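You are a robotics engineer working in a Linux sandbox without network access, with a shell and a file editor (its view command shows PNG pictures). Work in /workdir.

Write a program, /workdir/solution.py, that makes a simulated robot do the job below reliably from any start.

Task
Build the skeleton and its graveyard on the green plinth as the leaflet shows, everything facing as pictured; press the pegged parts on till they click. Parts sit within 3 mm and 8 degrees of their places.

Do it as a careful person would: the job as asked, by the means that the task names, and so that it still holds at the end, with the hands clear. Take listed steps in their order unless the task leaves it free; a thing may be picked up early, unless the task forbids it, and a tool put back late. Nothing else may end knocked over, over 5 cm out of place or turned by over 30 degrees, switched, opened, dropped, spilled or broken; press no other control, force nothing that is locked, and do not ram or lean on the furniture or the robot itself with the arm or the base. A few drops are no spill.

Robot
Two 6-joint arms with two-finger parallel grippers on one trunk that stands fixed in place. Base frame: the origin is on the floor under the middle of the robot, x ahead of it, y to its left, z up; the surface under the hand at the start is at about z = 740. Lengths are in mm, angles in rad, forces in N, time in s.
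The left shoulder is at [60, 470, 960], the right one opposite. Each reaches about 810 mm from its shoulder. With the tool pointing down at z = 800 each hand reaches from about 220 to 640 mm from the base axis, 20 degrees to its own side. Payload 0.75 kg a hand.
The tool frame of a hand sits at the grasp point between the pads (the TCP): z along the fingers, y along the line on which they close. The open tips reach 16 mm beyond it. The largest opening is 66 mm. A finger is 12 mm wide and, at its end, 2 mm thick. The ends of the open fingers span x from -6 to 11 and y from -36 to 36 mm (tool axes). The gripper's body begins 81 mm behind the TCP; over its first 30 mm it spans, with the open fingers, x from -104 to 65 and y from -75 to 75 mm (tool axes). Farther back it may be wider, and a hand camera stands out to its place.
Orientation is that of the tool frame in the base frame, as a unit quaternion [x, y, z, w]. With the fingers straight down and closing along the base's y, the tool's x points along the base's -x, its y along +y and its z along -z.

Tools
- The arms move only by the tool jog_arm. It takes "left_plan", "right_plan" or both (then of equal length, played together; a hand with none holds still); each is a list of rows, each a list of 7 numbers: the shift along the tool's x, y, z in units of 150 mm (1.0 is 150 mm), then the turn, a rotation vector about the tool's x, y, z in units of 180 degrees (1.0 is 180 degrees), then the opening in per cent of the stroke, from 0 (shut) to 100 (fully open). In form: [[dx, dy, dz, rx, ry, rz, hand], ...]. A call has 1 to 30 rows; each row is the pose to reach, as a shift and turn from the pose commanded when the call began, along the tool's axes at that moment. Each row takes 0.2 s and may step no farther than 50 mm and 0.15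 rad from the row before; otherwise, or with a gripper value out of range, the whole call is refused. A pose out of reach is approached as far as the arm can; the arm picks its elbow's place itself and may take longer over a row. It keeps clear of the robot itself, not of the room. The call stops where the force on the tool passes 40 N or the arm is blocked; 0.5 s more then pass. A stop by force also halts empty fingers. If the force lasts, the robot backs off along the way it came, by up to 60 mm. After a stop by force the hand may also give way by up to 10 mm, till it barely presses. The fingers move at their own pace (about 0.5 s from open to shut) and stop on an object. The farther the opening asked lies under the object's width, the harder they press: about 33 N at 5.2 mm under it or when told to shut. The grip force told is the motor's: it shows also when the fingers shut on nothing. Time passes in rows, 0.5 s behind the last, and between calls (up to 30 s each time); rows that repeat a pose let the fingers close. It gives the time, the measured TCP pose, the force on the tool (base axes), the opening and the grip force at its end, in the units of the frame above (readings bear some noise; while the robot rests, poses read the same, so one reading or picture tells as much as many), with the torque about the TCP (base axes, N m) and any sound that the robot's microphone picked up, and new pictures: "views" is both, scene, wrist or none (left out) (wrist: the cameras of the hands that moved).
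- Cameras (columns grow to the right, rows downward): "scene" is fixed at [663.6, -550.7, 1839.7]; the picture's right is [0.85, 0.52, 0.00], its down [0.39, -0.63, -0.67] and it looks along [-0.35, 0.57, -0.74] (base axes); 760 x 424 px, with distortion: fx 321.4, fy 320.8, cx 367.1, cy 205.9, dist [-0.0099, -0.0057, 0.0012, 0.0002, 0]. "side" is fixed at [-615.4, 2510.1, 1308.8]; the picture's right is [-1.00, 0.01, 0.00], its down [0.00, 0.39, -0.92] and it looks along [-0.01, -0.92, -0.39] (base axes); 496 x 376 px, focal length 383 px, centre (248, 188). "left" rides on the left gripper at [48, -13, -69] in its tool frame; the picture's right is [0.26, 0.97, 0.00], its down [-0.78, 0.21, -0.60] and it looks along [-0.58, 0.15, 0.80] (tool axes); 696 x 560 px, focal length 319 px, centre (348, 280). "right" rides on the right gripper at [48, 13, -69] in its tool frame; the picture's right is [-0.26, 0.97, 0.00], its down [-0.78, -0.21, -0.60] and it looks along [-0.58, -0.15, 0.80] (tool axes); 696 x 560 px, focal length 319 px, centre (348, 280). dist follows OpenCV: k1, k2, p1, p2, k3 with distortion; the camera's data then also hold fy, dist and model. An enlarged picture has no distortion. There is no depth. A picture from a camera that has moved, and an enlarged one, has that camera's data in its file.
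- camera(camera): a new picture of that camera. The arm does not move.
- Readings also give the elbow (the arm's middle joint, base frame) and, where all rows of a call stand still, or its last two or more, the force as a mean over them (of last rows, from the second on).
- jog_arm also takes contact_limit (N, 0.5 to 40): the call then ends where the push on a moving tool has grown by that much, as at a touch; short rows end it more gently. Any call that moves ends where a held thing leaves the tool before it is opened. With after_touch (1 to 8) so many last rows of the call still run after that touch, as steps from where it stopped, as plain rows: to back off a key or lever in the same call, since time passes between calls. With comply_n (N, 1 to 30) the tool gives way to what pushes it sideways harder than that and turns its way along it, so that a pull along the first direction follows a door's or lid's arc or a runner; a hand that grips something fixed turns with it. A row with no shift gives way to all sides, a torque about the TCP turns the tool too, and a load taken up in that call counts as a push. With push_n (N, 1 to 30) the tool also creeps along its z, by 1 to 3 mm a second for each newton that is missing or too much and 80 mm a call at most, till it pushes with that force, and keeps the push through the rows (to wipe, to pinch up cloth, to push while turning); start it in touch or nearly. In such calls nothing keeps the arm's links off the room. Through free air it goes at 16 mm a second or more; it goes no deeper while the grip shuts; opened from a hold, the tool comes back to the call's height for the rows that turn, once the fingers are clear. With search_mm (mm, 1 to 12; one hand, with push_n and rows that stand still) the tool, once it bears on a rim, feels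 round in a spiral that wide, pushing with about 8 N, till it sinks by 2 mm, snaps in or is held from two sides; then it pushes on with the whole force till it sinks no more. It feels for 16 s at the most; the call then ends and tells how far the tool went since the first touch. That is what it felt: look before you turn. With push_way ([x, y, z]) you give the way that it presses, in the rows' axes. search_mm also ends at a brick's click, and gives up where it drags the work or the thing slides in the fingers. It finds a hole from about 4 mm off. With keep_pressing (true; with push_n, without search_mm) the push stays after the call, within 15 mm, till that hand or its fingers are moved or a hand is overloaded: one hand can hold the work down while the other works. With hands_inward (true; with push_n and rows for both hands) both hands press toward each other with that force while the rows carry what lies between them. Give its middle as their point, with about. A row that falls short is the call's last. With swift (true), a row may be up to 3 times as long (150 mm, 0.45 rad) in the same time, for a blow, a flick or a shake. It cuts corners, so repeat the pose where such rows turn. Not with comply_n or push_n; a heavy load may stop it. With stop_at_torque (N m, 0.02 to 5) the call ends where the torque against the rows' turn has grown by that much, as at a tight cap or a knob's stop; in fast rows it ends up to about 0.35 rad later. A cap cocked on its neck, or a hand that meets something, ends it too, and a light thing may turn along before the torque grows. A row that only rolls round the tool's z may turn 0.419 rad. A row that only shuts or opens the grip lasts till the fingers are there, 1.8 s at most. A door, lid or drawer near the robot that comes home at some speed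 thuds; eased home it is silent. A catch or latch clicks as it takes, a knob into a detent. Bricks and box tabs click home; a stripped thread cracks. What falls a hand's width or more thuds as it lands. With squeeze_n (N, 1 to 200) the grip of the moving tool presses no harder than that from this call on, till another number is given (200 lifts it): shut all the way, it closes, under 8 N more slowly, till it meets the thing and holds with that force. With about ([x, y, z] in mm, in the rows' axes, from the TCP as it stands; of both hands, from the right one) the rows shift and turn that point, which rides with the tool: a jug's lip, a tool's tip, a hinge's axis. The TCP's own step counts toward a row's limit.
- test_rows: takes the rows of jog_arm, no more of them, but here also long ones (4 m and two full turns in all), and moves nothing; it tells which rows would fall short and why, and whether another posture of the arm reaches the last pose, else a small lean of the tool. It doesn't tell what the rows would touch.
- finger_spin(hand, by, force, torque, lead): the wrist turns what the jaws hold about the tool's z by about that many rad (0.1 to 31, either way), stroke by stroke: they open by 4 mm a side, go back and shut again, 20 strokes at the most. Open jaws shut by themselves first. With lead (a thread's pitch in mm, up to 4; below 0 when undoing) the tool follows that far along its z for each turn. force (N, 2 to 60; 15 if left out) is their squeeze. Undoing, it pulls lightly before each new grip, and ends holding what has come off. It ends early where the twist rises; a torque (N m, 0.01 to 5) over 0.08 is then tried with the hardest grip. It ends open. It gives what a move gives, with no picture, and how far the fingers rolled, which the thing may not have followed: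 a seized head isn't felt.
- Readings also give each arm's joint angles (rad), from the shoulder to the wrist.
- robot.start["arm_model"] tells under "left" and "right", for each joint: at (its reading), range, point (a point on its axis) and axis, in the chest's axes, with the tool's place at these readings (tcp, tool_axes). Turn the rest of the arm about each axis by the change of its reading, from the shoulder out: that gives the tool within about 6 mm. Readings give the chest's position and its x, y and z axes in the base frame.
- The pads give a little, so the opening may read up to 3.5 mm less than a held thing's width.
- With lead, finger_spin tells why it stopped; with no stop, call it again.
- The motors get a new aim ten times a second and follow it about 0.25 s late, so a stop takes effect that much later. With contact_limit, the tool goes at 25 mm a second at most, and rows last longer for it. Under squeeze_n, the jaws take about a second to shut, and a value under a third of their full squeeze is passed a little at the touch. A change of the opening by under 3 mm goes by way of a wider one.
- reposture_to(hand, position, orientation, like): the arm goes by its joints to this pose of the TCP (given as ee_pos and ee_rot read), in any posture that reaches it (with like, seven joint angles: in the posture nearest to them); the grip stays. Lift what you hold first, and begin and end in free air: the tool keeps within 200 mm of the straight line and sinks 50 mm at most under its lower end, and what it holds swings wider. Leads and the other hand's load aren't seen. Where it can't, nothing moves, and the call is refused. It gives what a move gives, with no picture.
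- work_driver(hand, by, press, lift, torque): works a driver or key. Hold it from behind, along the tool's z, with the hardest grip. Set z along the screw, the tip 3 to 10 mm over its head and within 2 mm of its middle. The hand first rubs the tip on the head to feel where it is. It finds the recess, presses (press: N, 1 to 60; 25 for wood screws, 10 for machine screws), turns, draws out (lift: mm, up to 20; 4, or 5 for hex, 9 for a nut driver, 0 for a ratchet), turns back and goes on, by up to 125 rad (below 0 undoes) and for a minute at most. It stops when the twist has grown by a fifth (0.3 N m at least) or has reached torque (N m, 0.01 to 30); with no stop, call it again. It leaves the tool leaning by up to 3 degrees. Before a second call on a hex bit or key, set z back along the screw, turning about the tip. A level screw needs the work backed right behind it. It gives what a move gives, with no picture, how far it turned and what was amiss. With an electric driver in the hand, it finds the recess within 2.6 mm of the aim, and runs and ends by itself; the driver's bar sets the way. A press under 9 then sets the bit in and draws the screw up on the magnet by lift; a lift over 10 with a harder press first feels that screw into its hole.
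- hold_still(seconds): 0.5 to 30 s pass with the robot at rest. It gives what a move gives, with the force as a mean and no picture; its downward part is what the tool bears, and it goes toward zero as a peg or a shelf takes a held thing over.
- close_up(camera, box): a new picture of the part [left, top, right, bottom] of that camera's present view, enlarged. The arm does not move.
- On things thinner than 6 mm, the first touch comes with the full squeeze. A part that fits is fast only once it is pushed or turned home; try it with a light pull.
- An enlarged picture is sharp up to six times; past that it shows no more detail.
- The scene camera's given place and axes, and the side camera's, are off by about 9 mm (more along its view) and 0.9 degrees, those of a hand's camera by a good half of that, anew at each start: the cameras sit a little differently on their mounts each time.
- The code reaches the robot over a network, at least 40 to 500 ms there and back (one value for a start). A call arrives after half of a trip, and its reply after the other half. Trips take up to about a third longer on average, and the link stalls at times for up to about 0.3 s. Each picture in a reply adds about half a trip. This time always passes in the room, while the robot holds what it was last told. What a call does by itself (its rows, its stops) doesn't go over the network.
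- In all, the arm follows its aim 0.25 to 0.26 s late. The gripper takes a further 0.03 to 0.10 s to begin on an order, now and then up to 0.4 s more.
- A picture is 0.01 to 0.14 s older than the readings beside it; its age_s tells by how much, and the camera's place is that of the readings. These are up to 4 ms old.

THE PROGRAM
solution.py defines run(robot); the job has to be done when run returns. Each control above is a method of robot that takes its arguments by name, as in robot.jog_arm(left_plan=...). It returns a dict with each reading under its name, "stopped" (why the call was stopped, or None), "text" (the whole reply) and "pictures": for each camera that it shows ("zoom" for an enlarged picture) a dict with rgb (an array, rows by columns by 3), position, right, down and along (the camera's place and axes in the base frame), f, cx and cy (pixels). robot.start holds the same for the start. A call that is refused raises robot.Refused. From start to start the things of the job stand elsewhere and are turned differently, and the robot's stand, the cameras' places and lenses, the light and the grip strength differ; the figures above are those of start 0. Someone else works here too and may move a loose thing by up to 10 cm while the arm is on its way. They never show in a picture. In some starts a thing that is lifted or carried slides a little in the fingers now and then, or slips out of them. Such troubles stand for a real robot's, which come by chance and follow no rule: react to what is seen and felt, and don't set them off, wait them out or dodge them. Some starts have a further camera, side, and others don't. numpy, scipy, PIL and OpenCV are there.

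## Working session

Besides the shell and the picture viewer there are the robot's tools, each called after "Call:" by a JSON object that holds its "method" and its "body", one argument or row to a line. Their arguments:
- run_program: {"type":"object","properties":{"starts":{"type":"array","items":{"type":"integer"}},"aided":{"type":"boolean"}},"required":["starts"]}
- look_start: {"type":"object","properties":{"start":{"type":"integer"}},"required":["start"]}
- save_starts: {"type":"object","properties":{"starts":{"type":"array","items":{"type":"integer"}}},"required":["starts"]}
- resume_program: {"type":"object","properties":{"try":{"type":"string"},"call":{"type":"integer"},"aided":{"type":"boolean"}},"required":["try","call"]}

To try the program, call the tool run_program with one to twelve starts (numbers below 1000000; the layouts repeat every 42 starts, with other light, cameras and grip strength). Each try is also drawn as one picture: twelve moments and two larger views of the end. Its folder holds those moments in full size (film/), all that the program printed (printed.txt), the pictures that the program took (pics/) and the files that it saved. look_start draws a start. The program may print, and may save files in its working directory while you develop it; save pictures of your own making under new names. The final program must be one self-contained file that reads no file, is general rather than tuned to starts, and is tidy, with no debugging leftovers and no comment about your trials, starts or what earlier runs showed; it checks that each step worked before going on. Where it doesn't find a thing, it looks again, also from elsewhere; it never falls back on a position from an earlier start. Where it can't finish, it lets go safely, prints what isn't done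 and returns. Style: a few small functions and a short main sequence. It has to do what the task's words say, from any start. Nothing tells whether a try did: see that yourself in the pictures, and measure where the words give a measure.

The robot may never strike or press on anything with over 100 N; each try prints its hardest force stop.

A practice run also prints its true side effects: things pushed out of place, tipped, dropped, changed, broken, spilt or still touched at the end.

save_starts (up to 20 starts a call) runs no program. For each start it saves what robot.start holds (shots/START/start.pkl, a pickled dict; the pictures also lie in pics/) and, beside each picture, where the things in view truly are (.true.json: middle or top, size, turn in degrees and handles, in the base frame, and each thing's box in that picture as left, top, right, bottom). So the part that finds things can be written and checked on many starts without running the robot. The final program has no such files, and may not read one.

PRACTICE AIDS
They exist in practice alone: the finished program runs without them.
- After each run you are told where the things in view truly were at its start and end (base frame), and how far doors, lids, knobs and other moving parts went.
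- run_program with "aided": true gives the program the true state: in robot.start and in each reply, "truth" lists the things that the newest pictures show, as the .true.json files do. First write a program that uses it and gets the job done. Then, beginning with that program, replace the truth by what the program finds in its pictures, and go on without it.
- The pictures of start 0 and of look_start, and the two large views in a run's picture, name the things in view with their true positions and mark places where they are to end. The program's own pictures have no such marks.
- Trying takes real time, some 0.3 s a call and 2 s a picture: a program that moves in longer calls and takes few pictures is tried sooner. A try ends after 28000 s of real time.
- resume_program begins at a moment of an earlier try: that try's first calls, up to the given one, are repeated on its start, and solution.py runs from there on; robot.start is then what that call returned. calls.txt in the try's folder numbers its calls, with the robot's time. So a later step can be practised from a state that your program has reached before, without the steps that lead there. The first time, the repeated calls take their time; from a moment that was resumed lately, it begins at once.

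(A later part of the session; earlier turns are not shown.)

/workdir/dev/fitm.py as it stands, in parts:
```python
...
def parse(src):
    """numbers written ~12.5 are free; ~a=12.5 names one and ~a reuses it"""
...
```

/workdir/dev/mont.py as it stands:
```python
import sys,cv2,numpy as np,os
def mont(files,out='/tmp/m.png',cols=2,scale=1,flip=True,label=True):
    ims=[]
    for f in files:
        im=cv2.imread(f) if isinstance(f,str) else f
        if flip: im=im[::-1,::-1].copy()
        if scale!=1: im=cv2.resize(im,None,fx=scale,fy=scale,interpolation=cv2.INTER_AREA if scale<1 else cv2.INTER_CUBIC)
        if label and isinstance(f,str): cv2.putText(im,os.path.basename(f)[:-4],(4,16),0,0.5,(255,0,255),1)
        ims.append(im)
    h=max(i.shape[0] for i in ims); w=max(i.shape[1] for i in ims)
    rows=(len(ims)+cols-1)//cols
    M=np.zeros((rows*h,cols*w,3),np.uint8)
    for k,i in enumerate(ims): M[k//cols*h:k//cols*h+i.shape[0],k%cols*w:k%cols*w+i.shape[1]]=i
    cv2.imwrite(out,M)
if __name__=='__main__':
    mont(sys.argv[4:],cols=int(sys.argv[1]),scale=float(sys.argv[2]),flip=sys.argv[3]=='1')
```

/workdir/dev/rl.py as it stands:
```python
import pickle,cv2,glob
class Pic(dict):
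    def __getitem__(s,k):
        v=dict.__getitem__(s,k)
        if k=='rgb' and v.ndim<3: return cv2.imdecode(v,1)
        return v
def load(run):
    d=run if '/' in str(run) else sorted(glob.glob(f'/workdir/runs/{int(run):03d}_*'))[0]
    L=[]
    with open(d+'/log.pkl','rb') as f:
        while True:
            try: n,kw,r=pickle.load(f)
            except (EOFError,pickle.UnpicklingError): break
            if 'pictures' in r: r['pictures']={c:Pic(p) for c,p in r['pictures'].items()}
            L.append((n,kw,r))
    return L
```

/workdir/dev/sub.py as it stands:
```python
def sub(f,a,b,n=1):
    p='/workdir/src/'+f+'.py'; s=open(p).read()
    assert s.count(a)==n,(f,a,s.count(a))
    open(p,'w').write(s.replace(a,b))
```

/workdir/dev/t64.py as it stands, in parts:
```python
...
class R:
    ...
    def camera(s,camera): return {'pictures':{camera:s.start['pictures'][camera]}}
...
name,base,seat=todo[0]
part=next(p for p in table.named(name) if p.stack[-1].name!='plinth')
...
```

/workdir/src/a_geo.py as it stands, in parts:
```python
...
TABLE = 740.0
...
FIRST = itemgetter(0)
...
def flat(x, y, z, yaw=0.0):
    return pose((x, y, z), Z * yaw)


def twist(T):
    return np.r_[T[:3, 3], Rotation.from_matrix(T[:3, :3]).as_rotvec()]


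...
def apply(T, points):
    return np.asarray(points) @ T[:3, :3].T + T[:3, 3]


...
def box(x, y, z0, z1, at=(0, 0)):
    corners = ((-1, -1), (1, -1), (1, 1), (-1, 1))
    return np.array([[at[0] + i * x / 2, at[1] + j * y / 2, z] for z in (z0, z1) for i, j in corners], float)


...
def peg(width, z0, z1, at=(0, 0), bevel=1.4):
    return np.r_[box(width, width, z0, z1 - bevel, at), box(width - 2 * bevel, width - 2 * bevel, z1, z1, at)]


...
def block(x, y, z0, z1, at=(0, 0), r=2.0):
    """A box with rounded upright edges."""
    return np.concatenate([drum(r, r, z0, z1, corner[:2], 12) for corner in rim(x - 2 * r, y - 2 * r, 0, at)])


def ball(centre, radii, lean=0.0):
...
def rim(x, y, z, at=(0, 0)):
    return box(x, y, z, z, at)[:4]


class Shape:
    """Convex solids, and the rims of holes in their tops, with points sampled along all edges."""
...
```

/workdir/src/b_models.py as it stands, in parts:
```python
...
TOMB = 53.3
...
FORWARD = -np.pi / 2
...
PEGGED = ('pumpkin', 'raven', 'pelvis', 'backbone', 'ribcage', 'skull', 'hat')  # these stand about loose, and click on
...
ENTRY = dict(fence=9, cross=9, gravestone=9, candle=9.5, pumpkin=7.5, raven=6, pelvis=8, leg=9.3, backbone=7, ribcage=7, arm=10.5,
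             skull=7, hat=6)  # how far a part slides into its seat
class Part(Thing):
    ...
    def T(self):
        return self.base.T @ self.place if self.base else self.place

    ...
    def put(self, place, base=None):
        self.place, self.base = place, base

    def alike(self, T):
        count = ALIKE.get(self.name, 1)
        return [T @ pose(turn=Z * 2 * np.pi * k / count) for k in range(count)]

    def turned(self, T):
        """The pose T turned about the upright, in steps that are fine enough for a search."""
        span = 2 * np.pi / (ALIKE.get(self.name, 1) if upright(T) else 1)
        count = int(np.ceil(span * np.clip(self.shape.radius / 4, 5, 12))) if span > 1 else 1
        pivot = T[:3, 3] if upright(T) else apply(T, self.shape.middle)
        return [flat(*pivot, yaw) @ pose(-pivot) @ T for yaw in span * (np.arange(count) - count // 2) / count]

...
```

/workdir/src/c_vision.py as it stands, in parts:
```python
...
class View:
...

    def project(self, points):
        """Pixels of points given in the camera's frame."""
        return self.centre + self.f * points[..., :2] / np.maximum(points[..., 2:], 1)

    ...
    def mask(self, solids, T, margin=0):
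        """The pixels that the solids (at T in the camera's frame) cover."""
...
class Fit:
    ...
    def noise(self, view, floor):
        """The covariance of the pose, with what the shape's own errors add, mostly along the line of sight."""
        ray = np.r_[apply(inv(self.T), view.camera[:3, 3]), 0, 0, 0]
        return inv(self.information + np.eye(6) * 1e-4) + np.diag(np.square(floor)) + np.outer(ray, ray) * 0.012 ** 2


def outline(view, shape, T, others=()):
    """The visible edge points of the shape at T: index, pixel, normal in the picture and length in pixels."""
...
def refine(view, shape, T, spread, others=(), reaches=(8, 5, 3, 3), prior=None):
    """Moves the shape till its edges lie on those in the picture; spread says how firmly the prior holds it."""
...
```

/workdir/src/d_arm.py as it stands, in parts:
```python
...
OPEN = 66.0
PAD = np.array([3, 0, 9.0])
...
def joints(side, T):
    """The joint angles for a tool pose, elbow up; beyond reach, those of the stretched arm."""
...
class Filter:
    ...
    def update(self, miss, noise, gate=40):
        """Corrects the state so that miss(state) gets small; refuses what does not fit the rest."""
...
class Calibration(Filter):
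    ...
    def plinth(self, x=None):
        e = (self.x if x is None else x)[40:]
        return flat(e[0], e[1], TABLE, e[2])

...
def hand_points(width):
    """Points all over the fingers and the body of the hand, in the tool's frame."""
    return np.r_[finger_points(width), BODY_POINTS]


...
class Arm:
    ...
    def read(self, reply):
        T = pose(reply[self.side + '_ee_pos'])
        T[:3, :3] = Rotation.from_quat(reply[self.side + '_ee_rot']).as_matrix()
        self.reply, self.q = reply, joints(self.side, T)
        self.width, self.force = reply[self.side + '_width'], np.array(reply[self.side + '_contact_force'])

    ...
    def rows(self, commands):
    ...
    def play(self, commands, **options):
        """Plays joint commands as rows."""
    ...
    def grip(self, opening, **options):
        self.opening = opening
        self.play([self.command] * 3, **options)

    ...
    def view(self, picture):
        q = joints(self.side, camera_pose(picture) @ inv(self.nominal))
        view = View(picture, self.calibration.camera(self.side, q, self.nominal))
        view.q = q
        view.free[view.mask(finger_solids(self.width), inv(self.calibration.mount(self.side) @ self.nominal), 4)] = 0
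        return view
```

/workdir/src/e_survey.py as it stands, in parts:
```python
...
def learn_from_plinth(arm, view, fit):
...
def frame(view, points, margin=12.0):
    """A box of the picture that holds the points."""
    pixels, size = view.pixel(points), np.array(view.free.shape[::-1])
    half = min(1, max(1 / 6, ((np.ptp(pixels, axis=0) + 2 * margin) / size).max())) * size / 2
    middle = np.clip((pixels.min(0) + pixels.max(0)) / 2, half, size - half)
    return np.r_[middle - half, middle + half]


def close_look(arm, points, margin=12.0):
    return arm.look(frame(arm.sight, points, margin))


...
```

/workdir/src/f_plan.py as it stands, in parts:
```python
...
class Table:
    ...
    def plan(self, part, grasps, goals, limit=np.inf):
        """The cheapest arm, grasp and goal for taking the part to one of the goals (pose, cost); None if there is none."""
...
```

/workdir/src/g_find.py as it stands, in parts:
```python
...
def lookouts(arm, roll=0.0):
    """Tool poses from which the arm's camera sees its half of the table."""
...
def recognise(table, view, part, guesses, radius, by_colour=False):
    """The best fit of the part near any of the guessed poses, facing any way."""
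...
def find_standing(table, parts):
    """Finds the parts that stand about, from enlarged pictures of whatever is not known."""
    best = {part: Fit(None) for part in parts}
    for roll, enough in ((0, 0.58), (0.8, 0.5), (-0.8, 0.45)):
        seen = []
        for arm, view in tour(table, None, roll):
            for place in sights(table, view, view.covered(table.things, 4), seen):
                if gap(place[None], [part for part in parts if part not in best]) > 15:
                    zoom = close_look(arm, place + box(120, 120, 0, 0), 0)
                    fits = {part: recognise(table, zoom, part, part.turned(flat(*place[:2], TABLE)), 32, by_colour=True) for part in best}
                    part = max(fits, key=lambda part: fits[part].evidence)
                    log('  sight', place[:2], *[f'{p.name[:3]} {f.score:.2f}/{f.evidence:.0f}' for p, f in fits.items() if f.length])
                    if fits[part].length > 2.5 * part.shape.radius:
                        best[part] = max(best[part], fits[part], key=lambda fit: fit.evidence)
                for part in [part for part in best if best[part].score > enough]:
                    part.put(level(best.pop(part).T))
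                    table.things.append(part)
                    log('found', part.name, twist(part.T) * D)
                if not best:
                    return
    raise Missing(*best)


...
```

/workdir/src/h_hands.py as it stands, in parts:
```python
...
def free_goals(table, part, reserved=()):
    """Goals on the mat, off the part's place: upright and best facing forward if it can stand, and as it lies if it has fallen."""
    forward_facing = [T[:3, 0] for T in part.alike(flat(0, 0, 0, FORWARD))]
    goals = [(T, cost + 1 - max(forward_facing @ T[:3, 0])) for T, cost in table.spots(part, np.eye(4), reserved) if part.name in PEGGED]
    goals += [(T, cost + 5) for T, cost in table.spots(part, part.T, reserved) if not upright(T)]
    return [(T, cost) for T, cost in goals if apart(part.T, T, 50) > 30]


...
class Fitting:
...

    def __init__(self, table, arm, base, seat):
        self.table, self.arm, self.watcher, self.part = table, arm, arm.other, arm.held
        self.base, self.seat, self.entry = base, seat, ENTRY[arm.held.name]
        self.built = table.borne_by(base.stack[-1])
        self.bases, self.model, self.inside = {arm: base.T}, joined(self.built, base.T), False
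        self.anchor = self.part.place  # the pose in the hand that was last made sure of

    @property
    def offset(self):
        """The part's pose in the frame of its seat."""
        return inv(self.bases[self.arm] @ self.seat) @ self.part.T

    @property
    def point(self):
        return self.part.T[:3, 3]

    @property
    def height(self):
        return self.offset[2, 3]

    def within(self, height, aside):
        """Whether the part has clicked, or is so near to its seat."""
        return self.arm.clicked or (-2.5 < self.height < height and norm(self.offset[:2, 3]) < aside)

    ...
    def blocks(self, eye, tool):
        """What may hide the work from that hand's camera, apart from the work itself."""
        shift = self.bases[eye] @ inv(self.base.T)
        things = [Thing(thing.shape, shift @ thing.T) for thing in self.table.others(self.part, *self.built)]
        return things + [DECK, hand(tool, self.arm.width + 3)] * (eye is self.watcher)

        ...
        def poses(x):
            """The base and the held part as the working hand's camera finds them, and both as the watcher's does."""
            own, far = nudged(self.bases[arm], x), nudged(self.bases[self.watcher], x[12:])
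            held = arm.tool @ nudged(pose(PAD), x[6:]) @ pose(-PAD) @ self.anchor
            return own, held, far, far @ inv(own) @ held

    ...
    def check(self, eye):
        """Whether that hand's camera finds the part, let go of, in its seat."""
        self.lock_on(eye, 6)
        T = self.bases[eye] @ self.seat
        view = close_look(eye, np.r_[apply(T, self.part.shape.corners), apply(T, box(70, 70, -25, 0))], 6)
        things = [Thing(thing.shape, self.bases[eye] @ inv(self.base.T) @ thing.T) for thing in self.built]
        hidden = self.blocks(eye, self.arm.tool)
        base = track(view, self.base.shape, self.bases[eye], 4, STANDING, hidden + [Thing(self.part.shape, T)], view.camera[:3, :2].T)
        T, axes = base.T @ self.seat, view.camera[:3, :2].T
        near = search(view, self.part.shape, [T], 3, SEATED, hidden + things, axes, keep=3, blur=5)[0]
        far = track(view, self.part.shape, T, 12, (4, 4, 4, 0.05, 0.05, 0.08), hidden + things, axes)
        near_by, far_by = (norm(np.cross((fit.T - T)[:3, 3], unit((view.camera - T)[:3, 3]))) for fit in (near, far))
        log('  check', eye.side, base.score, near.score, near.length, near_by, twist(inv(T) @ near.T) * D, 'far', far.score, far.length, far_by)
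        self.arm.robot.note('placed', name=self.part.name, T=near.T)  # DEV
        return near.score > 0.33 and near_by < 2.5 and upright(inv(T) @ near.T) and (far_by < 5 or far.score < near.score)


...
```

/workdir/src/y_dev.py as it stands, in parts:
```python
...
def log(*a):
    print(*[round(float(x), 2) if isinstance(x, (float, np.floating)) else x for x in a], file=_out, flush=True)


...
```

```bash
cd /workdir; awk '/===== HAT/,0' runs/041_start180/out.txt | cut -c1-200; echo; grep -n -B8 -A14 "STOP None" runs/041_start168/out.txt | cut -c1-420; echo; grep -n -B12 -A14 "no hand can watch" runs/041_start171/out.txt | cut -c1-200 | head -70
```

```text
===== HAT call 1047 real 3209
  plan hat left cost 1.26 lean 10.0 10.0 w 26 from [359.3 161.3] goal [367.2  -3.1 942.7   0.    0.  -63.1]
  locate hat 0.69 8.49 [ 0.2 -0.8  1.  -0.3  0.8 -0.1]
  sighted hat 0.71 [-0.7 -0.2  2.2  0.4 -1.   0.9]
  sighted hat 0.68 [-1.3 -0.1  1.   0.1  0.   0.8]
  width 25.1 26 [-0.6  0.  -0.7]
  lock left 0.65 1517.37 [3.2 2.2 0.7 0.2 0.1 0.2]
  watch -0.03 210 [-0.2  0.9 -0.3] [ 0.4 -0.7  1.3  1.4  1.5 -0. ]
  lock right 0.63 2649.57 [-2.5 -0.6  0.4 -0.2  0.3 -0.4]
  measure [ 1.1 -0.8 21.9  0.1  1.5 -0.3] dH [-1.4 -0.9  0.1  0.3  1.3 -0.1] dB [-0.1 -0.2  0.7] [1.4 1.  0.7] 0.61 0.59 0.46 0.60 0.56 0.68
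    aimed 2 [ 0.2 -0.1  7.9] 0.16
  measure [-0.4  0.   8.2  0.1  0.7  0. ] dH [ 0.4 -0.1 -0.4 -0.2  0.3 -0.1] dB [ 0.3 -0.1 -0.1] [0.5 0.1 0.2] 0.59 0.58 0.43 0.61 0.66 0.70
    aimed 0 [-0.4  0.   8.2] 0.45
    dip 0 [-0.5 -0.2  5.8]
    dip 4 [-0.6 -0.1  4.2]
    dip 6 [-0.9  0.3 -0.2]
      | heard: snap
  crept [-0.3  0.2  1.   0.1  0.1  0.1]
  measure [-0.   0.5 -1.4 -0.   1.2  0.3] dH [ 0.1 -0.6  0.3  0.2 -0.2  0. ] dB [-0.  -0.1 -0.2] [ 0.1  0.5 -0.1] 0.56 0.55 0.44 0.58 0.65 0.69
    relaxed [-0.4  0.6 -1.3  0.1  1.3  0.3]
  measure [-0.2  0.3 -1.1  0.   1.   0.3] dH [-0.6  0.6 -0.3  0.1 -0.4 -0.1] dB [-0.   0.9  0.2] [-0.3  0.1 -0.1] 0.57 0.53 0.40 0.59 0.58 0.70
  lock right 0.63 2546.95 [-1.3 -1.6 -1.1  0.8  0.8 -0. ]
  check right 0.55 0.6 232.68 1.22 [ 1.7 -0.2 -0.7  0.9 -0.  -0.4] far 0.61 229.45 1.24

207-  measure [-0.1  0.3 -0.1  0.7 -0.6  0.3] dH [ 0.9  0.5  0.5 -0.5 -0.4 -0.2] dB [-2.3  0.5  0.4] [-0.9  0.8 -0.3] 0.65 0.96 0.51 0.53 0.50 0.73
208-  lock left 0.65 2597.81 [-1.7 -1.   0.  -0.3 -0.  -0.3]
209-  check left 0.51 0.61 174.84 0.29 [-1.1 -0.2  0.4  0.   0.6  0.3] far 0.63 174.42 0.5
210-===== RAVEN call 564 real 1500
211-  plan raven right cost 3.93 lean 15.0 15.0 w 15 from [ 226.7 -210.9] goal [349.4  60.4 805.   -0.   -0.  -90.4]
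212-  locate raven 0.64 3.27 [ 4.4  1.2  0.9  0.  -0.4  0.3]
213-  sighted raven 0.49 [-0.2  0.1  0.4  0.  -0.1 -0.2]
214-  sighted raven 0.52 [-0.4  0.3  0.7 -0.2  0.2 -0. ]
215:STOP None [ 1.1 -0.9  1.8 -0.1  0.8 -0.2] [0.9 0.7 2.3] right hand out of reach, approached as far as the arm can: row 6 (row 6: the arm would meet the robot's body; short by 3.0 mm and 0.0 rad) | right joints allow a turn about the tool's z of: [0.0, -2.269]
216-TROUBLE Trouble('the arm could not get there')
217-  plan raven right cost 5.69 lean 0.0 0.0 w 11 from [ 226.4 -206.4] goal [ 278.  -206.8  740.    -0.    -0.   -90. ]
218-  locate raven 0.62 3.9 [-0.6  0.2  0.2  0.1 -0.  -0.1]
219-  sighted raven 0.51 [-0.1  0.1  0.5  0.2 -0.2 -0.1]
220-  sighted raven 0.5 [ 0.4  0.1  0.2  0.3 -0.4 -0.1]
221-  width 11.3 11 [-0.1  0.   0.2]
222-  set down [-2.1  1.4  1.   0.5  0.3  0. ]
223-  plan raven right cost 2.84 lean 10.0 10.0 w 15 from [ 278.  -206.8] goal [349.4  60.4 805.   -0.   -0.  -90.4]
224-  locate raven 0.65 3.17 [-2.5  3.7  1.3 -0.2 -0.3  2.1]
225-  sighted raven 0.55 [-0.   0.2  1.  -0.2 -0.2 -0.1]
226-  sighted raven 0.52 [-0.5 -0.1  0.4  0.   0.  -0.1]
227-  width 13.8 15 [-0.4  0.  -0.2]
228-  lock right 0.7 1961.41 [ 1.2  0.9  0.1 -0.1  0.3 -0.2]
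229-  watch 0.62 270 [ 0.9 -0.2 -0.3] [-1.7 -1.1  1.9  1.2  1.1 -1.8]

383-  measure [ 0.5 -0.6 29.1 -1.1 -0.3  0.2] dH [-0.  -0.4  0.5 -1.   0.3 -0.3] dB [ 0.2  0.2 -0.2] [0.4 0.4 0. ] 0.65 0.64 0.57 0.58 0.47 0.46
384-    aimed 3 [ 0.1  0.1 12.5] 0.37
385-    swung 0.5 0.52 [-1.   0.8  0.5 -1.3 -0.5  0.2]
386-  measure [ 1.1 -0.7 12.8 -0.7 -0.3  0.3] dH [ 1.   0.7 -0.1 -0.7  0.2 -0.3] dB [-0.2 -0.2 -0.1] [-0.1 -0.   0.3] 0.66 0.65 0.56 0.55 0.50 0.45
387-    aimed 1 [ 0.   0.4 13.1] 0.25
388-    dip 0 [ 0.8 -1.1  5.9]
389-  measure [ 0.8 -0.6  6.  -1.5 -0.5  0.6] dH [-0.1  0.2  0.1 -0.  -0.  -0.1] dB [-0.2  0.2 -0.1] [-0.3  0.   0. ] 0.65 0.66 0.57 0.59 0.53 0.49
390-    press 2 [ 0.9 -0.8  0.5 -1.9 -0.9  0.6] [ 1.4 -1.9  3.9] 6.8
391-    relaxed [ 1.  -0.9  0.4 -1.9 -0.9  0.6]
392-    swung 0.45 0.5 [-0.9  0.3  0.6  0.6  5.8  0.6]
393-  measure [ 0.9 -0.5  0.6 -2.2 -1.   0.6] dH [-0.5 -0.3 -0.2 -0.2  0.1 -0. ] dB [-0.   0.4  0.1] [-0.2 -0.2 -0.1] 0.62 0.65 0.55 0.56 0.45! 0.43
394-  TROUBLE in insert: the arm and its seat cannot be made out
395:  TROUBLE in insert: no hand can watch the seat
396:  TROUBLE in insert: no hand can watch the seat
397-    press 2 [ 0.6 -0.6  0.8 -0.3 -0.2  0.2] [-1.5  1.7  2.5] 6.8
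398-    relaxed [ 0.8 -0.9  0.7 -0.3 -0.2  0.2]
399-  lock right 0.64 3300.69 [ 0.  -0.3 -0.3  0.1  0.4  0.1]
400-  check right 0.61 0.49 61.92 0.97 [ 0.3  0.4  0.9 -0.1  0.4  1.3] far 0.53 64.13 0.93
401-===== ARM call 1010 real 3799
402-  plan arm left cost 5.67 lean 9.0 5.0 w 8 from [495.2 150.4] goal [323.1 -41.5 881.    0.    0.  178.2]
403-  locate rack 0.8 5.68 [-0.3  0.4  0.5  0.1  0.1 -0. ]
404-  sighted arm 0.47 [-0.2  0.1  0.3 -0.3 -0.2  0.4]
405-  sighted arm 0.44 [-0.1 -0.7  0.1 -0.2 -0.   0.1]
406-  width 6.8 8 [ 1.4  0.  -1.1]
407-  lock left 0.66 2213.48 [-0.7 -1.4 -1.7  0.3  0.1 -0.1]
408-  watch 1.12 270 [ 0.2  0.9 -0.3] [ 0.3 -1.5  2.3  1.5  1.  -1.6]
409-  lock right 0.67 1920.72 [ 0.3  1.7  1.7 -0.2 -0.1  0.1]
410-  measure [-0.4 -0.8 28.4 -0.1 -0.9 -0. ] dH [ 0.5  0.  -0.7 -0.2 -0.7  0.1] dB [-0.1  0.   0.1] [ 0.7 -0.   0.5] 0.66 0.66 0.56 0.65 0.63 0.58
```

```bash
cd /workdir; awk '/===== HAT/,0' runs/041_start179/out.txt | cut -c1-200; cat runs/041_start179/printed.txt
```

```text
===== HAT call 1037 real 2837
  plan hat right cost 0.63 lean 5.0 5.0 w 26 from [ 525.4 -403.8] goal [331.3   7.3 942.7   0.    0.    0.6]
  locate hat 0.7 6.67 [ 1.1  0.5 -1.  -0.   0.5 -0. ]
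  sighted hat 0.69 [-0.2 -0.  -0.8  0.1  0.6  0.1]
  sighted hat 0.73 [-1.2 -0.2 -1.8  0.1  0.4 -0.5]
  width 25.4 26 [ 0.4 -0.  -0.6]
   refused row 29: the arm is stretched; short by 6.0 mm and 4.485 rad; another p
   refused row 29: joint 2 at its end 
   refused row 29: joint 2 at its end 
TROUBLE Trouble('there is no free way for the arm')
  lock right 0.66 1846.42 [ 0.8 -0.4  0.  -0.1  0.4  0.6]
  watch 0.78 340 [ 0.9 -0.2 -0.3] [-2.  -1.2  2.   1.4  1.5  1.8]
  lock left 0.58 4148.48 [ 1.9 -1.5  1.1 -0.3 -0.7 -0.3]
  measure [-2.   0.7 22.4  0.2 -0.7  0.2] dH [ 0.8 -0.5  0.   0.1  0.8  0.1] dB [0.3 1.2 1.1] [-0.7 -0.1  0.8] 0.65 0.81 0.45 0.48 0.68 0.78
    aimed 1 [-0.5 -0.   8.4] 0.56
  measure [-1.  -0.9  7.5 -0.3  0.3 -0.3] dH [-0.9  0.2  0.7 -0.1 -0.2  0. ] dB [-0.3 -0.3  0.1] [-0.2 -0.3 -0.2] 0.65 0.78 0.42 0.43 0.66 0.77
    aimed 3 [0.  0.7 8. ] 0.66
    dip 0 [-0.4 -0.3  4.2]
    dip 4 [ 0.4 -0.   3. ]
  crept [-0.5  0.   1.4 -0.1 -0.1 -0. ]
  measure [ 0.  -0.2  1.  -0.6  0.2 -0.4] dH [ 0.  -0.2 -0.2 -0.  -0.   0.2] dB [ 0.1 -0.2  0.1] [ 0.1 -0.2  0.1] 0.66 0.78 0.41 0.42 0.65 0.76
    press 2 [-1.  -2.   0.2 -1.1  0.6 -0.5] [2.7 4.8 2.2] 25.2
      | heard: snap
    press 4 [-2.3 -2.5 -1.1 -1.3  0.9 -0.3] [3.3 5.5 8.4] 25.2
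    relaxed [-2.4 -2.7 -0.9 -1.4  0.8 -0.5]
  measure [-0.   0.  -1.1 -0.6  0.1  0.2] dH [ 0.4  0.2  0.   0.3  1.1 -0.2] dB [ 2.5 -1.7  0.2] [ 2.8 -1.   0.3] 0.66 0.73 0.40 0.39 0.62 0.78
  lock left 0.57 4096.13 [ 0.8  0.3 -0.6 -0.1 -0.1  2.4]
  check left 0.41 0.63 232.2 1.0 [-1.   0.4 -0.7 -0.3 -0.4 -0.3] far 0.64 230.73 1.0
left 0 real 3190
```

```bash
cd /workdir; ls runs/041_start179; sed -n 1,3p runs/041_start179/calls.txt | cut -c1-300; tail -25 runs/041_start179/calls.txt | cut -c1-220; grep -c snap runs/041_start179/calls.txt; ls runs/041_start179/pics | wc -l; df -h /workdir | tail -1; du -sh runs; python -c "import pyflakes" ; python -c "import vulture"; python --version
```

```text
calls.txt
film
film.png
log.pkl
out.txt
pics
printed.txt
solution.py
1 2.1 s jog_arm
2 2.9 s reposture_to
3 3.0 s test_rows
1091 2068.2 s close_up
1092 2071.4 s jog_arm
1093 2071.6 s close_up
1094 2074.2 s close_up
1095 2077.4 s jog_arm
1096 2080.0 s jog_arm
1097 2081.8 s jog_arm
1098 2083.7 s jog_arm
1099 2085.5 s jog_arm
1100 2085.7 s close_up
1101 2088.2 s close_up
1102 2091.3 s jog_arm
1103 2093.2 s jog_arm
1104 2096.1 s jog_arm
1105 2096.4 s close_up
1106 2100.6 s close_up
1107 2101.8 s test_rows
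1108 2101.9 s test_rows
1109 2102.1 s test_rows
1110 2108.8 s jog_arm
1111 2112.2 s jog_arm
1112 2112.3 s test_rows
1113 2119.1 s jog_arm
1114 2121.4 s jog_arm
1115 2121.6 s camera
0
624
/dev/vda        252G   23G   60G  28% /
20G	runs
Python 3.13.15Traceback (most recent call last):
  File "<string>", line 1, in <module>
    import pyflakes
ModuleNotFoundError: No module named 'pyflakes'
Traceback (most recent call last):
  File "<string>", line 1, in <module>
    import vulture
ModuleNotFoundError: No module named 'vulture'
```

```bash
cd /workdir/dev; export OMP_NUM_THREADS=1; cat sub.py; cat > _e.py <<'E'
from sub import sub
sub('c_vision', """        self.convincing = length > 12 and score > np.interp(length, (30, 90), (0.52, 0.33))
""", """
    def convincing(self, ample):
        \"\"\"Whether enough of the edges are found: the shorter than ample they are, the greater a share.\"\"\"
        return self.length > 12 and self.score > np.interp(self.length, (ample / 3, ample), (0.52, 0.33))
""")
sub('h_hands', """            guess = poses(state.x)[j]
            guesses""", """            guess, ample = poses(state.x)[j], 90 if j == 1 else 45
            guesses""")
sub('h_hands', "key=lambda fit: fit.convincing)", "key=lambda fit: fit.convincing(ample))")
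sub('h_hands', """            good = fit.convincing and state.update(lambda x: twist(inv(fit.T) @ poses(x)[j]), fit.noise(view, [floor] * 3 + [0.008] * 3))
""", """            noise = fit.convincing(ample) and fit.noise(view, [floor] * 3 + [0.008] * 3)
            good = fit.convincing(ample) and state.update(lambda x: twist(inv(fit.T) @ poses(x)[j]), noise)
""")
sub('h_hands', """            noise = fit.convincing(ample) and fit.noise(view, [floor] * 3 + [0.008] * 3)
            good = fit.convincing(ample) and state.update(lambda x: twist(inv(fit.T) @ poses(x)[j]), noise)
""", """            good = fit.convincing(ample) and state.update(lambda x: twist(inv(fit.T) @ poses(x)[j]), fit.noise(view, floor))
""")
sub('c_vision', "np.diag(np.square(floor)) + np.outer", "np.diag([floor] * 3 + [0.008] * 3) ** 2 + np.outer")
sub('h_hands', """        \"\"\"Lowers the part by the shoulder, with a few newtons at most.\"\"\"""",
 """        \"\"\"Lowers the part by the shoulder, with a few newtons at most: into the mouth, or from well on its peg till it clicks.\"\"\"""")
sub('h_hands', """            if self.height < self.entry - 2.2 or arm.clicked:
                break
""", """            if arm.clicked or (self.height < self.entry - 2.2 and not (self.pegged and self.within(3.5, 2.5))):
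                break
""")
sub('h_hands', """        self.base, self.seat, self.entry = base, seat, ENTRY[arm.held.name]
""", """        self.base, self.seat, self.entry, self.pegged = base, seat, ENTRY[arm.held.name], arm.held.name in PEGGED
""")
sub('h_hands', "        arm, pegged = self.arm, self.part.name in PEGGED\n", "        arm, pegged = self.arm, self.pegged\n")
E
python _e.py; grep -n "\.noise(" ../src/*.py
cat > strip.py <<'E'
import glob,re,sys
out=[]
for f in sorted(glob.glob('/workdir/src/[a-x]_*.py')):
    for l in open(f):
        if l.rstrip().endswith('# DEV') or l.strip().startswith('log('): continue
        out.append(l)
open(sys.argv[1],'w').write(''.join(out))
E
cat > lint2.py <<'E'
import ast,sys,collections
src=open(sys.argv[1]).read(); t=ast.parse(src)
fns=[n for n in ast.walk(t) if isinstance(n,ast.FunctionDef)]
for f in fns:
    loads={n.id for n in ast.walk(f) if isinstance(n,ast.Name) and isinstance(n.ctx,ast.Load)}
    st={n.id for n in ast.walk(f) if isinstance(n,ast.Name) and isinstance(n.ctx,ast.Store)}|{a.arg for a in f.args.args}|{n.name for n in ast.walk(f) if isinstance(n,ast.ExceptHandler) and n.name}
    u=st-loads-{'_','self'}
    if u: print('unused local',f.name,u)
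calls=collections.defaultdict(list)
for n in ast.walk(t):
    if isinstance(n,ast.Call):
        nm=n.func.id if isinstance(n.func,ast.Name) else getattr(n.func,'attr',None)
        calls[nm].append(n)
owner={id(m):c.name for c in ast.walk(t) if isinstance(c,ast.ClassDef) for m in c.body}
for f in fns:
    names=[a.arg for a in f.args.args if a.arg!='self']; nd=len(f.args.defaults)
    cs=calls[owner[id(f)] if f.name=='__init__' else f.name]
    for k in range(len(names)-nd,len(names)):
        passed=[len(c.args)>k or any(isinstance(a,ast.Starred) for a in c.args) or any(w.arg==names[k] for w in c.keywords) for c in cs]
        if not any(passed): print('never passed',f.name,names[k])
        if cs and all(passed): print('default never used',f.name,names[k])
    if f.args.kwarg: print('kwargs',f.name,[[w.arg for w in c.keywords] for c in cs if c.keywords])
stores={n.attr for n in ast.walk(t) if isinstance(n,ast.Attribute) and isinstance(n.ctx,ast.Store)}
loads={n.attr for n in ast.walk(t) if isinstance(n,ast.Attribute) and isinstance(n.ctx,ast.Load)}
print('attrs never read',stores-loads)
L={n.id for n in ast.walk(t) if isinstance(n,ast.Name) and isinstance(n.ctx,ast.Load)}
print('globals unused',{n.id for s in t.body if isinstance(s,ast.Assign) for n in ast.walk(s) if isinstance(n,ast.Name) and isinstance(n.ctx,ast.Store)}-L)
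print('funcs unused',{f.name for f in fns if f.name not in L|loads and f.name[0]!='_'})
import builtins
D=set(dir(builtins))|{n.id for n in ast.walk(t) if isinstance(n,ast.Name) and isinstance(n.ctx,ast.Store)}|{n.name for n in ast.walk(t) if isinstance(n,(ast.FunctionDef,ast.ClassDef,ast.ExceptHandler))}|{n.arg for n in ast.walk(t) if isinstance(n,ast.arg)}|{(n.asname or n.name) for n in ast.walk(t) if isinstance(n,ast.alias)}
print('undefined',L-D)
print('imports unused',{(n.asname or n.name) for n in ast.walk(t) if isinstance(n,ast.alias)}-L)
print('lines',src.count('\n'),'longest',max(map(len,src.split('\n'))), 'over 135:',[k+1 for k,l in enumerate(src.split('\n')) if len(l)>135])
print('longest functions',sorted([(f.end_lineno-f.lineno+1,f.name) for f in fns])[-8:], len(fns))
E
python strip.py /tmp/final.py; python lint2.py /tmp/final.py
```

```text
def sub(f,a,b,n=1):
    p='/workdir/src/'+f+'.py'; s=open(p).read()
    assert s.count(a)==n,(f,a,s.count(a))
    open(p,'w').write(s.replace(a,b))
../src/h_hands.py:338:            good = fit.convincing(ample) and state.update(lambda x: twist(inv(fit.T) @ poses(x)[j]), fit.noise(view, floor))
unused local aloft {'y'}
unused local watching_pose {'cost'}
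unused local insert {'trouble'}
never passed peg bevel
never passed block at
default never used block r
default never used outline others
default never used refine others
default never used refine reaches
never passed refine prior
default never used search keep
default never used search blur
default never used frame margin
default never used close_look margin
default never used lookouts roll
default never used mask margin
kwargs play [[None]]
never passed move at
kwargs grip []
default never used plan limit
attrs never read {'force', 'rims'}
globals unused set()
funcs unused {'run'}
undefined set()
imports unused set()
lines 1957 longest 141 over 135: [251, 271, 275, 294, 1167, 1235, 1353, 1545, 1751, 1767]
longest functions [(22, 'hand_over'), (24, 'refine'), (25, 'find_again'), (25, 'insert'), (25, 'watching_pose'), (29, '__init__'), (29, 'take'), (52, 'measure')] 208
```

```bash
cd /workdir/dev; export OMP_NUM_THREADS=1; cat > _e.py <<'E'
from sub import sub
sub('a_geo', "from collections import namedtuple\n", '''"""Builds the skeleton and its graveyard on the green plinth.

The hands' cameras find each thing by fitting the edges of its shape to their pictures. The arms first learn their own errors by
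looking at the plinth from many postures. Then, part by part, one hand brings the part over its seat while the other hand's camera
watches from the side, and works it in with a few newtons. What slips, is moved or will not go in is looked for and tried again.
Lengths are in mm and angles in rad.
"""
from collections import namedtuple
''')
sub('a_geo', """def peg(width, z0, z1, at=(0, 0), bevel=1.4):
    return np.r_[box(width, width, z0, z1 - bevel, at), box(width - 2 * bevel, width - 2 * bevel, z1, z1, at)]
""", """def peg(width, z0, z1, at=(0, 0)):
    return np.r_[box(width, width, z0, z1 - 1.4, at), box(width - 2.8, width - 2.8, z1, z1, at)]
""")
sub('a_geo', "def block(x, y, z0, z1, at=(0, 0), r=2.0):", "def block(x, y, z0, z1, r):")
sub('a_geo', "rim(x - 2 * r, y - 2 * r, 0, at)])", "rim(x - 2 * r, y - 2 * r, 0)])")
sub('c_vision', "def mask(self, solids, T, margin=0):", "def mask(self, solids, T, margin):")
sub('c_vision', "def outline(view, shape, T, others=()):", "def outline(view, shape, T, others):")
sub('c_vision', """def refine(view, shape, T, spread, others=(), reaches=(8, 5, 3, 3), prior=None):
    \"\"\"Moves the shape till its edges lie on those in the picture; spread says how firmly the prior holds it.\"\"\"
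    prior = T if prior is None else prior
    hold = np.diag(np.array(spread, float) ** -2) if np.ndim(spread) == 1 else spread
""", """def refine(view, shape, T, spread, others, reaches):
    \"\"\"Moves the shape till its edges lie on those in the picture; spread says how far from T it is likely to be.\"\"\"
    prior, hold = T, np.diag(np.array(spread, float) ** -2)
""")
sub('d_arm', """        self.surprise = r @ inv(S) @ r
        if self.surprise < gate:
            self.x, self.P = x, self.P - gain @ S @ gain.T
        return self.surprise < gate
""", """        fits = r @ inv(S) @ r < gate
        if fits:
            self.x, self.P = x, self.P - gain @ S @ gain.T
        return fits
""")
sub('d_arm', """        self.reply, self.q = reply, joints(self.side, T)
        self.width, self.force = reply[self.side + '_width'], np.array(reply[self.side + '_contact_force'])
""", """        self.reply, self.q, self.width = reply, joints(self.side, T), reply[self.side + '_width']
        self.force = np.array(reply[self.side + '_contact_force'])  # DEV
""")
sub('d_arm', "def play(self, commands, **options):", "def play(self, commands):")
sub('d_arm', "self.rows(commands[k:k + 30]), **options))", "self.rows(commands[k:k + 30])))")
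sub('d_arm', "def grip(self, opening, **options):", "def grip(self, opening):")
sub('d_arm', "self.play([self.command] * 3, **options)", "self.play([self.command] * 3)")
sub('d_arm', "pace=30.0, at=PAD, free=True):", "pace=30.0, free=True):")
sub('d_arm', "till the point at (in the tool's frame) is within", "till the pads are within")
sub('d_arm', "norm(apply(self.tool, at) - apply(T, at))", "norm(apply(self.tool, PAD) - apply(T, PAD))")
sub('e_survey', """    ok = cal.update(lambda x: twist(inv(cal.camera(arm.side, view.q, arm.nominal, x) @ seen) @ cal.plinth(x)), noise)
    view.camera = cal.camera(arm.side, view.q, arm.nominal)
    fit.T = view.camera @ seen
    return ok
""", """    return cal.update(lambda x: twist(inv(cal.camera(arm.side, view.q, arm.nominal, x) @ seen) @ cal.plinth(x)), noise)
""")
sub('e_survey', """def learn_from_plinth(arm, view, fit):
""", """def learn_from_plinth(arm, view, fit):
    \"\"\"Corrects the calibration by one sighting of the plinth; tells whether that agrees with the earlier ones.\"\"\"
""")
sub('e_survey', "    x, y, z = apply(T, hand_points(OPEN)).T\n", "    x, _, z = apply(T, hand_points(OPEN)).T\n")
sub('e_survey', "def frame(view, points, margin=12.0):", "def frame(view, points, margin):")
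sub('e_survey', "def close_look(arm, points, margin=12.0):", "def close_look(arm, points, margin):")
sub('e_survey', """    ok = fit.score > 0.6 and learn_from_plinth(arm, view, fit)
    log('gauge', arm.side, fit.score, ok, getattr(arm.calibration, 'surprise', 0), twist(fit.T) * D)
    return ok
""", """    log('gauge', arm.side, fit.score, twist(fit.T) * D)
    return fit.score > 0.6 and learn_from_plinth(arm, view, fit)
""")
sub('g_find', "def lookouts(arm, roll=0.0):", "def lookouts(arm, roll):")
sub('f_plan', "def plan(self, part, grasps, goals, limit=np.inf):", "def plan(self, part, grasps, goals, limit):")
sub('h_hands', "for cost, distance, way, azimuth in sorted(ranked, key=FIRST):", "for _, distance, way, azimuth in sorted(ranked, key=FIRST):")
sub('h_hands', "log('  watch', cost, distance,", "log('  watch', distance,")
sub('h_hands', """                log('  TROUBLE in insert:', trouble)
""", """                log('  TROUBLE in insert:', trouble)
                print(f'While fitting the {self.part.name}: {trouble}.')
""")
sub('h_hands', """    part.put(seat, base)
    plinth.put(""", """    print(f'The {part.name} has clicked on.' if fitting.pegged and arm.clicked else f'The {part.name} is pressed home.')
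    part.put(seat, base)
    plinth.put(""")
sub('i_main', """            log('TROUBLE', repr(error))
""", """            log('TROUBLE', repr(error))
            print(f'Trying again after {error!r}.')
""")
E
python _e.py; python strip.py /tmp/final.py; python lint2.py /tmp/final.py; grep -n "search(" /tmp/final.py | cut -c1-170;  awk 'length>135 {print NR": "$0}' /tmp/final.py
```

```text
default never used search keep
default never used search blur
attrs never read {'rims'}
globals unused set()
funcs unused {'run'}
undefined set()
imports unused set()
lines 1962 longest 141 over 135: [258, 278, 282, 301, 1169, 1237, 1355, 1547, 1753, 1769]
longest functions [(22, 'hand_over'), (23, 'refine'), (25, 'find_again'), (25, 'watching_pose'), (26, 'insert'), (29, '__init__'), (29, 'take'), (52, 'measure')] 208
516:def search(view, shape, guesses, radius, spread, others=(), axes=(X, Y), keep=4, blur=3):
900:    fit = search(view, blades, [np.eye(4)], 26, (6, 6, 6, 0.008, 0.008, 0.008), axes=(X, Y, Z), keep=20, blur=7)[0]
956:    fit = search(view, PLINTH, guesses, radius, FREE, keep=12, blur=6)[0]
1313:    fits = search(view, part.shape, guesses, radius, spread, others, keep=6 + len(guesses) // 80, blur=5)
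1323:    fits = [search(view, shape, guesses, reach, spread, others, axes, keep, 5)[0] for reach, keep in ((radius, 5), (3, 1))]
1406:        fit = search(view, shape, base.turned(pose(middle)), 200, (6, 6, 4, 0.02, 0.02, 0.1), keep=6, blur=4)[0]
1457:    fit = search(view, part.shape, swung, 15, TUMBLED, [hand(giver.tool, giver.width + 3)], view.camera[:3, :2].T, keep=10, blur=5)[0]
1468:    fit = search(view, part.shape, [T], 4, STANDING if upright(T) else (4, 4, 4, 0.03, 0.03, 0.03), things, keep=3, blur=5)[0]
1749:            fits = search(view, shape, guesses.get(j, [guess]), radius, SEATED, things, view.camera[:3, :2].T, keep=3, blur=5)
1753:                other = search(view, shape, swung, 12, (3, 3, 3, 0.05, 0.05, 0.05), things, axes=view.camera[:3, :2].T, keep=8, blur=5)[0]
1822:        near = search(view, self.part.shape, [T], 3, SEATED, hidden + things, axes, keep=3, blur=5)[0]
258:     solids, rims = ([apply(inv(T) @ thing.T, V) for thing in things for V in getattr(thing.shape, kind)] for kind in ('solids', 'rims'))
278:     plinth=Shape([np.r_[box(190, 114, 0, 13), box(174, 130, 0, 13)], box(71.4, 49, 13, 17.2, (0, 19)), box(65.7, 44.9, 16, 43, (0, 19)),
282:     tray=Shape([box(132, 124, 0, 12)], [*[rim(6.3, 24.6, 12, at) for at in product((48, -7), (38, -38))], ring(6.4, 12, (-50, 0))], step=3),
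301:                   *mirrored(ball((18.4, 0, 16.4), (7.8, 4.9, 10.8)), np.r_[ball((17.1, 0, 8.6), 3.6), ball((7.9, 0, 5.1), (4, 7.8, 4.8))])]),
1169:             pairs += sorted([(giver.cost + taker.cost + 8 * cosine, giver, taker) for cosine, taker in facing if -0.8 < cosine < -0.15],
1237:         blue = cv2.morphologyEx(np.uint8((b > 1.08 * r) & (g > 1.05 * r) & (b > 0.3) & (view.free > 0)), cv2.MORPH_OPEN, np.ones((7, 7)))
1355:                     fits = {part: recognise(table, zoom, part, part.turned(flat(*place[:2], TABLE)), 32, by_colour=True) for part in best}
1547:     goals = [(T, cost + 1 - max(forward_facing @ T[:3, 0])) for T, cost in table.spots(part, np.eye(4), reserved) if part.name in PEGGED]
1753:                 other = search(view, shape, swung, 12, (3, 3, 3, 0.05, 0.05, 0.05), things, axes=view.camera[:3, :2].T, keep=8, blur=5)[0]
1769:             views[j], blocks[j] = close_look(eye, np.r_[apply(held, part.shape.corners), near], 6), self.blocks(eye, held @ inv(self.anchor))
```

```bash
cd /workdir/dev; export OMP_NUM_THREADS=1; cat > _e.py <<'E'
from sub import sub
sub('c_vision', "axes=(X, Y), keep=4, blur=3):", "axes=(X, Y), keep=3, blur=5):")
sub('g_find', "keep=6 + len(guesses) // 80, blur=5)", "keep=6 + len(guesses) // 80)")
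sub('g_find', "others, axes, keep, 5)[0]", "others, axes, keep)[0]")
sub('h_hands', "view.camera[:3, :2].T, keep=10, blur=5)[0]", "view.across, keep=10)[0]")
sub('h_hands', "things, keep=3, blur=5)[0]", "things)[0]")
sub('h_hands', "things, view.camera[:3, :2].T, keep=3, blur=5)", "things, view.across)")
sub('h_hands', "things, axes=view.camera[:3, :2].T, keep=8, blur=5)[0]", "things, view.across, keep=8)[0]")
sub('h_hands', "hidden + things, axes, keep=3, blur=5)[0]", "hidden + things, view.across)[0]")
sub('h_hands', "hidden + things, axes)", "hidden + things, view.across)")
sub('h_hands', "T, axes = base.T @ self.seat, view.camera[:3, :2].T", "T = base.T @ self.seat")
sub('h_hands', "view.camera[:3, :2].T", "view.across", 2)
sub('c_vision', """    def project(self, points):
""", """    @property
    def across(self):
        \"\"\"The picture's two directions in the base frame.\"\"\"
        return self.camera[:3, :2].T

    def project(self, points):
""")
sub('a_geo', """    solids, rims = ([apply(inv(T) @ thing.T, V) for thing in things for V in getattr(thing.shape, kind)] for kind in ('solids', 'rims'))
""", """    solids = [apply(inv(T) @ thing.T, V) for thing in things for V in thing.shape.solids]
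    rims = [apply(inv(T) @ thing.T, V) for thing in things for V in thing.shape.rims]
""")
sub('b_models', """box(71.4, 49, 13, 17.2, (0, 19)), box(65.7, 44.9, 16, 43, (0, 19)),
                  box(68.1, 46.1, 43, TOMB, (0, 19)), peg(10, TOMB, 61.2, (0, 26)), peg(8, 13, 20.7, (-66, -6))],
""", """box(71.4, 49, 13, 17.2, (0, 19)),
                  box(65.7, 44.9, 16, 43, (0, 19)), box(68.1, 46.1, 43, TOMB, (0, 19)),
                  peg(10, TOMB, 61.2, (0, 26)), peg(8, 13, 20.7, (-66, -6))],
""")
sub('b_models', """tray=Shape([box(132, 124, 0, 12)], [*[rim""", """tray=Shape([box(132, 124, 0, 12)],
               [*[rim""")
sub('b_models', """ball((18.4, 0, 16.4), (7.8, 4.9, 10.8)), np.r_""", """ball((18.4, 0, 16.4), (7.8, 4.9, 10.8)),
                            np.r_""")
sub('f_plan', """            pairs += sorted([(giver.cost + taker.cost + 8 * cosine, giver, taker) for cosine, taker in facing if -0.8 < cosine < -0.15],
                            key=FIRST)[:10]
""", """            costs = [(giver.cost + taker.cost + 8 * cosine, giver, taker) for cosine, taker in facing if -0.8 < cosine < -0.15]
            pairs += sorted(costs, key=FIRST)[:10]
""")
sub('g_find', """        blue = cv2.morphologyEx(np.uint8((b > 1.08 * r) & (g > 1.05 * r) & (b > 0.3) & (view.free > 0)), cv2.MORPH_OPEN, np.ones((7, 7)))
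        ground = view.ground(np.argwhere(blue)[::7, ::-1], TABLE)
""", """        blue = np.uint8((b > 1.08 * r) & (g > 1.05 * r) & (b > 0.3) & (view.free > 0))
        ground = view.ground(np.argwhere(cv2.morphologyEx(blue, cv2.MORPH_OPEN, np.ones((7, 7))))[::7, ::-1], TABLE)
""")
sub('g_find', """                    zoom = close_look(arm, place + box(120, 120, 0, 0), 0)
                    fits = {part: recognise(table, zoom, part, part.turned(flat(*place[:2], TABLE)), 32, by_colour=True) for part in best}
""", """                    zoom, T = close_look(arm, place + box(120, 120, 0, 0), 0), flat(*place[:2], TABLE)
                    fits = {part: recognise(table, zoom, part, part.turned(T), 32, by_colour=True) for part in best}
""")
sub('h_hands', """    forward_facing = [T[:3, 0] for T in part.alike(flat(0, 0, 0, FORWARD))]
    goals = [(T, cost + 1 - max(forward_facing @ T[:3, 0]))""", """    facing = [T[:3, 0] for T in part.alike(flat(0, 0, 0, FORWARD))]
    goals = [(T, cost + 1 - max(facing @ T[:3, 0]))""")
sub('h_hands', """            views[j], blocks[j] = close_look(eye, np.r_[apply(held, part.shape.corners), near], 6), self.blocks(eye, held @ inv(self.anchor))
""", """            views[j] = close_look(eye, np.r_[apply(held, part.shape.corners), near], 6)
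            blocks[j] = self.blocks(eye, held @ inv(self.anchor))
""")
E
python _e.py; python strip.py /tmp/final.py; python lint2.py /tmp/final.py; head -20 lib.py; (time python t64.py 041_173 skull 0) 2>&1 | tail -32 | cut -c1-200
```

```text
attrs never read set()
globals unused set()
funcs unused {'run'}
undefined set()
imports unused set()
lines 1972 longest 134 over 135: []
longest functions [(22, 'hand_over'), (23, 'refine'), (25, 'find_again'), (25, 'watching_pose'), (26, 'insert'), (29, '__init__'), (29, 'take'), (53, 'measure')] 209
import sys,pickle,json,glob,os
sys.path.insert(0,'/workdir/dev')
from rl import load
from mont import mont
for _f in sorted(glob.glob('/workdir/src/[a-x]_*.py')): exec(compile(open(_f).read(),_f,'exec'))
np.set_printoptions(precision=2,suppress=True,linewidth=220)
def log(*a): print(*[round(float(x), 2) if isinstance(x, (float, np.floating)) else x for x in a])
def draw(im,view,shape,T,col=(255,0,255),k=1,org=(0,0),others=()):
    i=outline(view,shape,T,others)[0]; d=shape.tangents[i]*shape.lengths[i,None]*.3
    for a,b in zip(view.pixel(apply(T,shape.points[i]-d))-org,view.pixel(apply(T,shape.points[i]+d))-org):
        if np.abs(np.r_[a,b]).max()<5000: cv2.line(im,tuple(np.int32(((a+.5)*k-.5)*16)),tuple(np.int32(((b+.5)*k-.5)*16)),col,1,cv2.LINE_AA,4)
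    return im
def crop(view,shape,T,size=340,pad=1.25,lines=True,others=(),col=(255,0,255)):
    p=view.pixel(apply(T,shape.corners)); c=(p.min(0)+p.max(0))/2; h=max(np.ptp(p,axis=0).max()*pad/2,10); org=c-h; k=size/2/h
    im=cv2.warpAffine(view.rgb[...,::-1],np.array([[k,0,(.5-org[0])*k-.5],[0,k,(.5-org[1])*k-.5]]),(size,size),flags=cv2.INTER_CUBIC)
    return draw(im,view,shape,T,col,k,org,others) if lines else im
class Dummy:
    def __init__(s,start): s.start=start
def replay(run):
    """Arms with the final calibration of a logged run, and its pictures as (note, side, view)."""
    aimed 1 [-0.01  0.52  8.52] 0.44
  measure [-0.13 -0.14  7.93 -0.01 -0.19  0.4 ] dH [ 0.55  0.06  0.56  0.16  0.06 -0.06] dB [ 0.01 -0.05  0.14] [-0.04  0.3   0.16] 0.65 0.76 0.56 0.67 0.63 0.64
    aimed 0 [-0.13 -0.14  7.93] 0.36
    dip 0 [-0.22 -1.22  7.26]
    dip 4 [ 0.27 -0.83  7.16]
    dip 6 [ 0.78 -0.79  6.96]
    dip 8 [ 1.06 -0.72  6.87]
  measure [ 0.56 -0.91  6.5   0.18 -0.42  0.4 ] dH [-0.1   0.37  0.16 -0.05 -0.17  0.  ] dB [0.05 0.15 0.19] [ 0.08  0.2  -0.18] 0.63 0.75 0.57 0.67 0.63 0.65
    aimed 4 [-0.19  0.06 12.77] 0.81
  measure [-0.02  0.6  12.72  0.45 -0.53  0.18] dH [ 0.08 -0.12  0.11  0.01 -0.16 -0.03] dB [-0.01 -0.4  -0.05] [-0.04 -0.24  0.21] 0.67 0.79 0.57 0.69 0.63 0.63
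    aimed 1 [ 0.77  0.69 12.92] 0.37
    dip 0 [-1.49 -0.15  0.82]
    dip 4 [-1.49 -0.15  0.82]
    dip 6 [-1.49 -0.15  0.82]
    dip 8 [-1.49 -0.15  0.82]
  measure [-0.43  1.03 -0.09 -0.43  0.36  0.31] dH [ 0.25  0.42 -0.06 -0.02  0.15 -0.14] dB [-0.99 -1.19  0.32] [-0.36 -1.08  0.02] 0.66 0.78 0.53 0.67 0.58 0.65
    press 2 [-0.01  1.38 -0.09 -0.54  0.6   0.26] [-7.4 13.1  0.2] 38.6
    press 4 [ 0.1   2.74 -0.48 -0.08  0.69  0.13] [ 1.7 -4.3 12.2] 38.6
    press 6 [ 0.09  3.13 -0.49  0.04  0.69  0.13] [-3.2  4.1 11.9] 38.6
    press 8 [ 0.2   3.6  -0.45  0.38  0.8   0.12] [-3.7  2.6 13.4] 38.6
    press 11 [ 0.71  5.06 -0.55  0.96  0.9   0.11] [-7.   8.6 15.3] 38.6
    relaxed [ 1.31  5.47 -0.46  1.08  0.89 -0.02]
    swung 0.46 0.49 [ 1.59  0.11  1.11 -1.1   2.38  0.12]
  measure [-0.24  2.53  0.14 -0.03  0.81  0.16] dH [-0.09 -0.01  0.17 -0.3   1.88  0.13] dB [ 1.54  1.36 -0.63] [ 0.1   1.54 -0.48] 0.60 0.71 0.52 0.67 0.46 0.57
The skull is pressed home.
  lock right 0.62 2848.27 [ 0.66 -0.3   0.43  0.4  -0.44 -0.21]
  check right 0.62 0.56 271.86 1.13 [ 2.26  1.84  0.98 -0.93 -0.11  1.67] far 0.59 262.18 1.25
True

real	0m37.592s
user	0m36.962s
sys	0m0.572s
```

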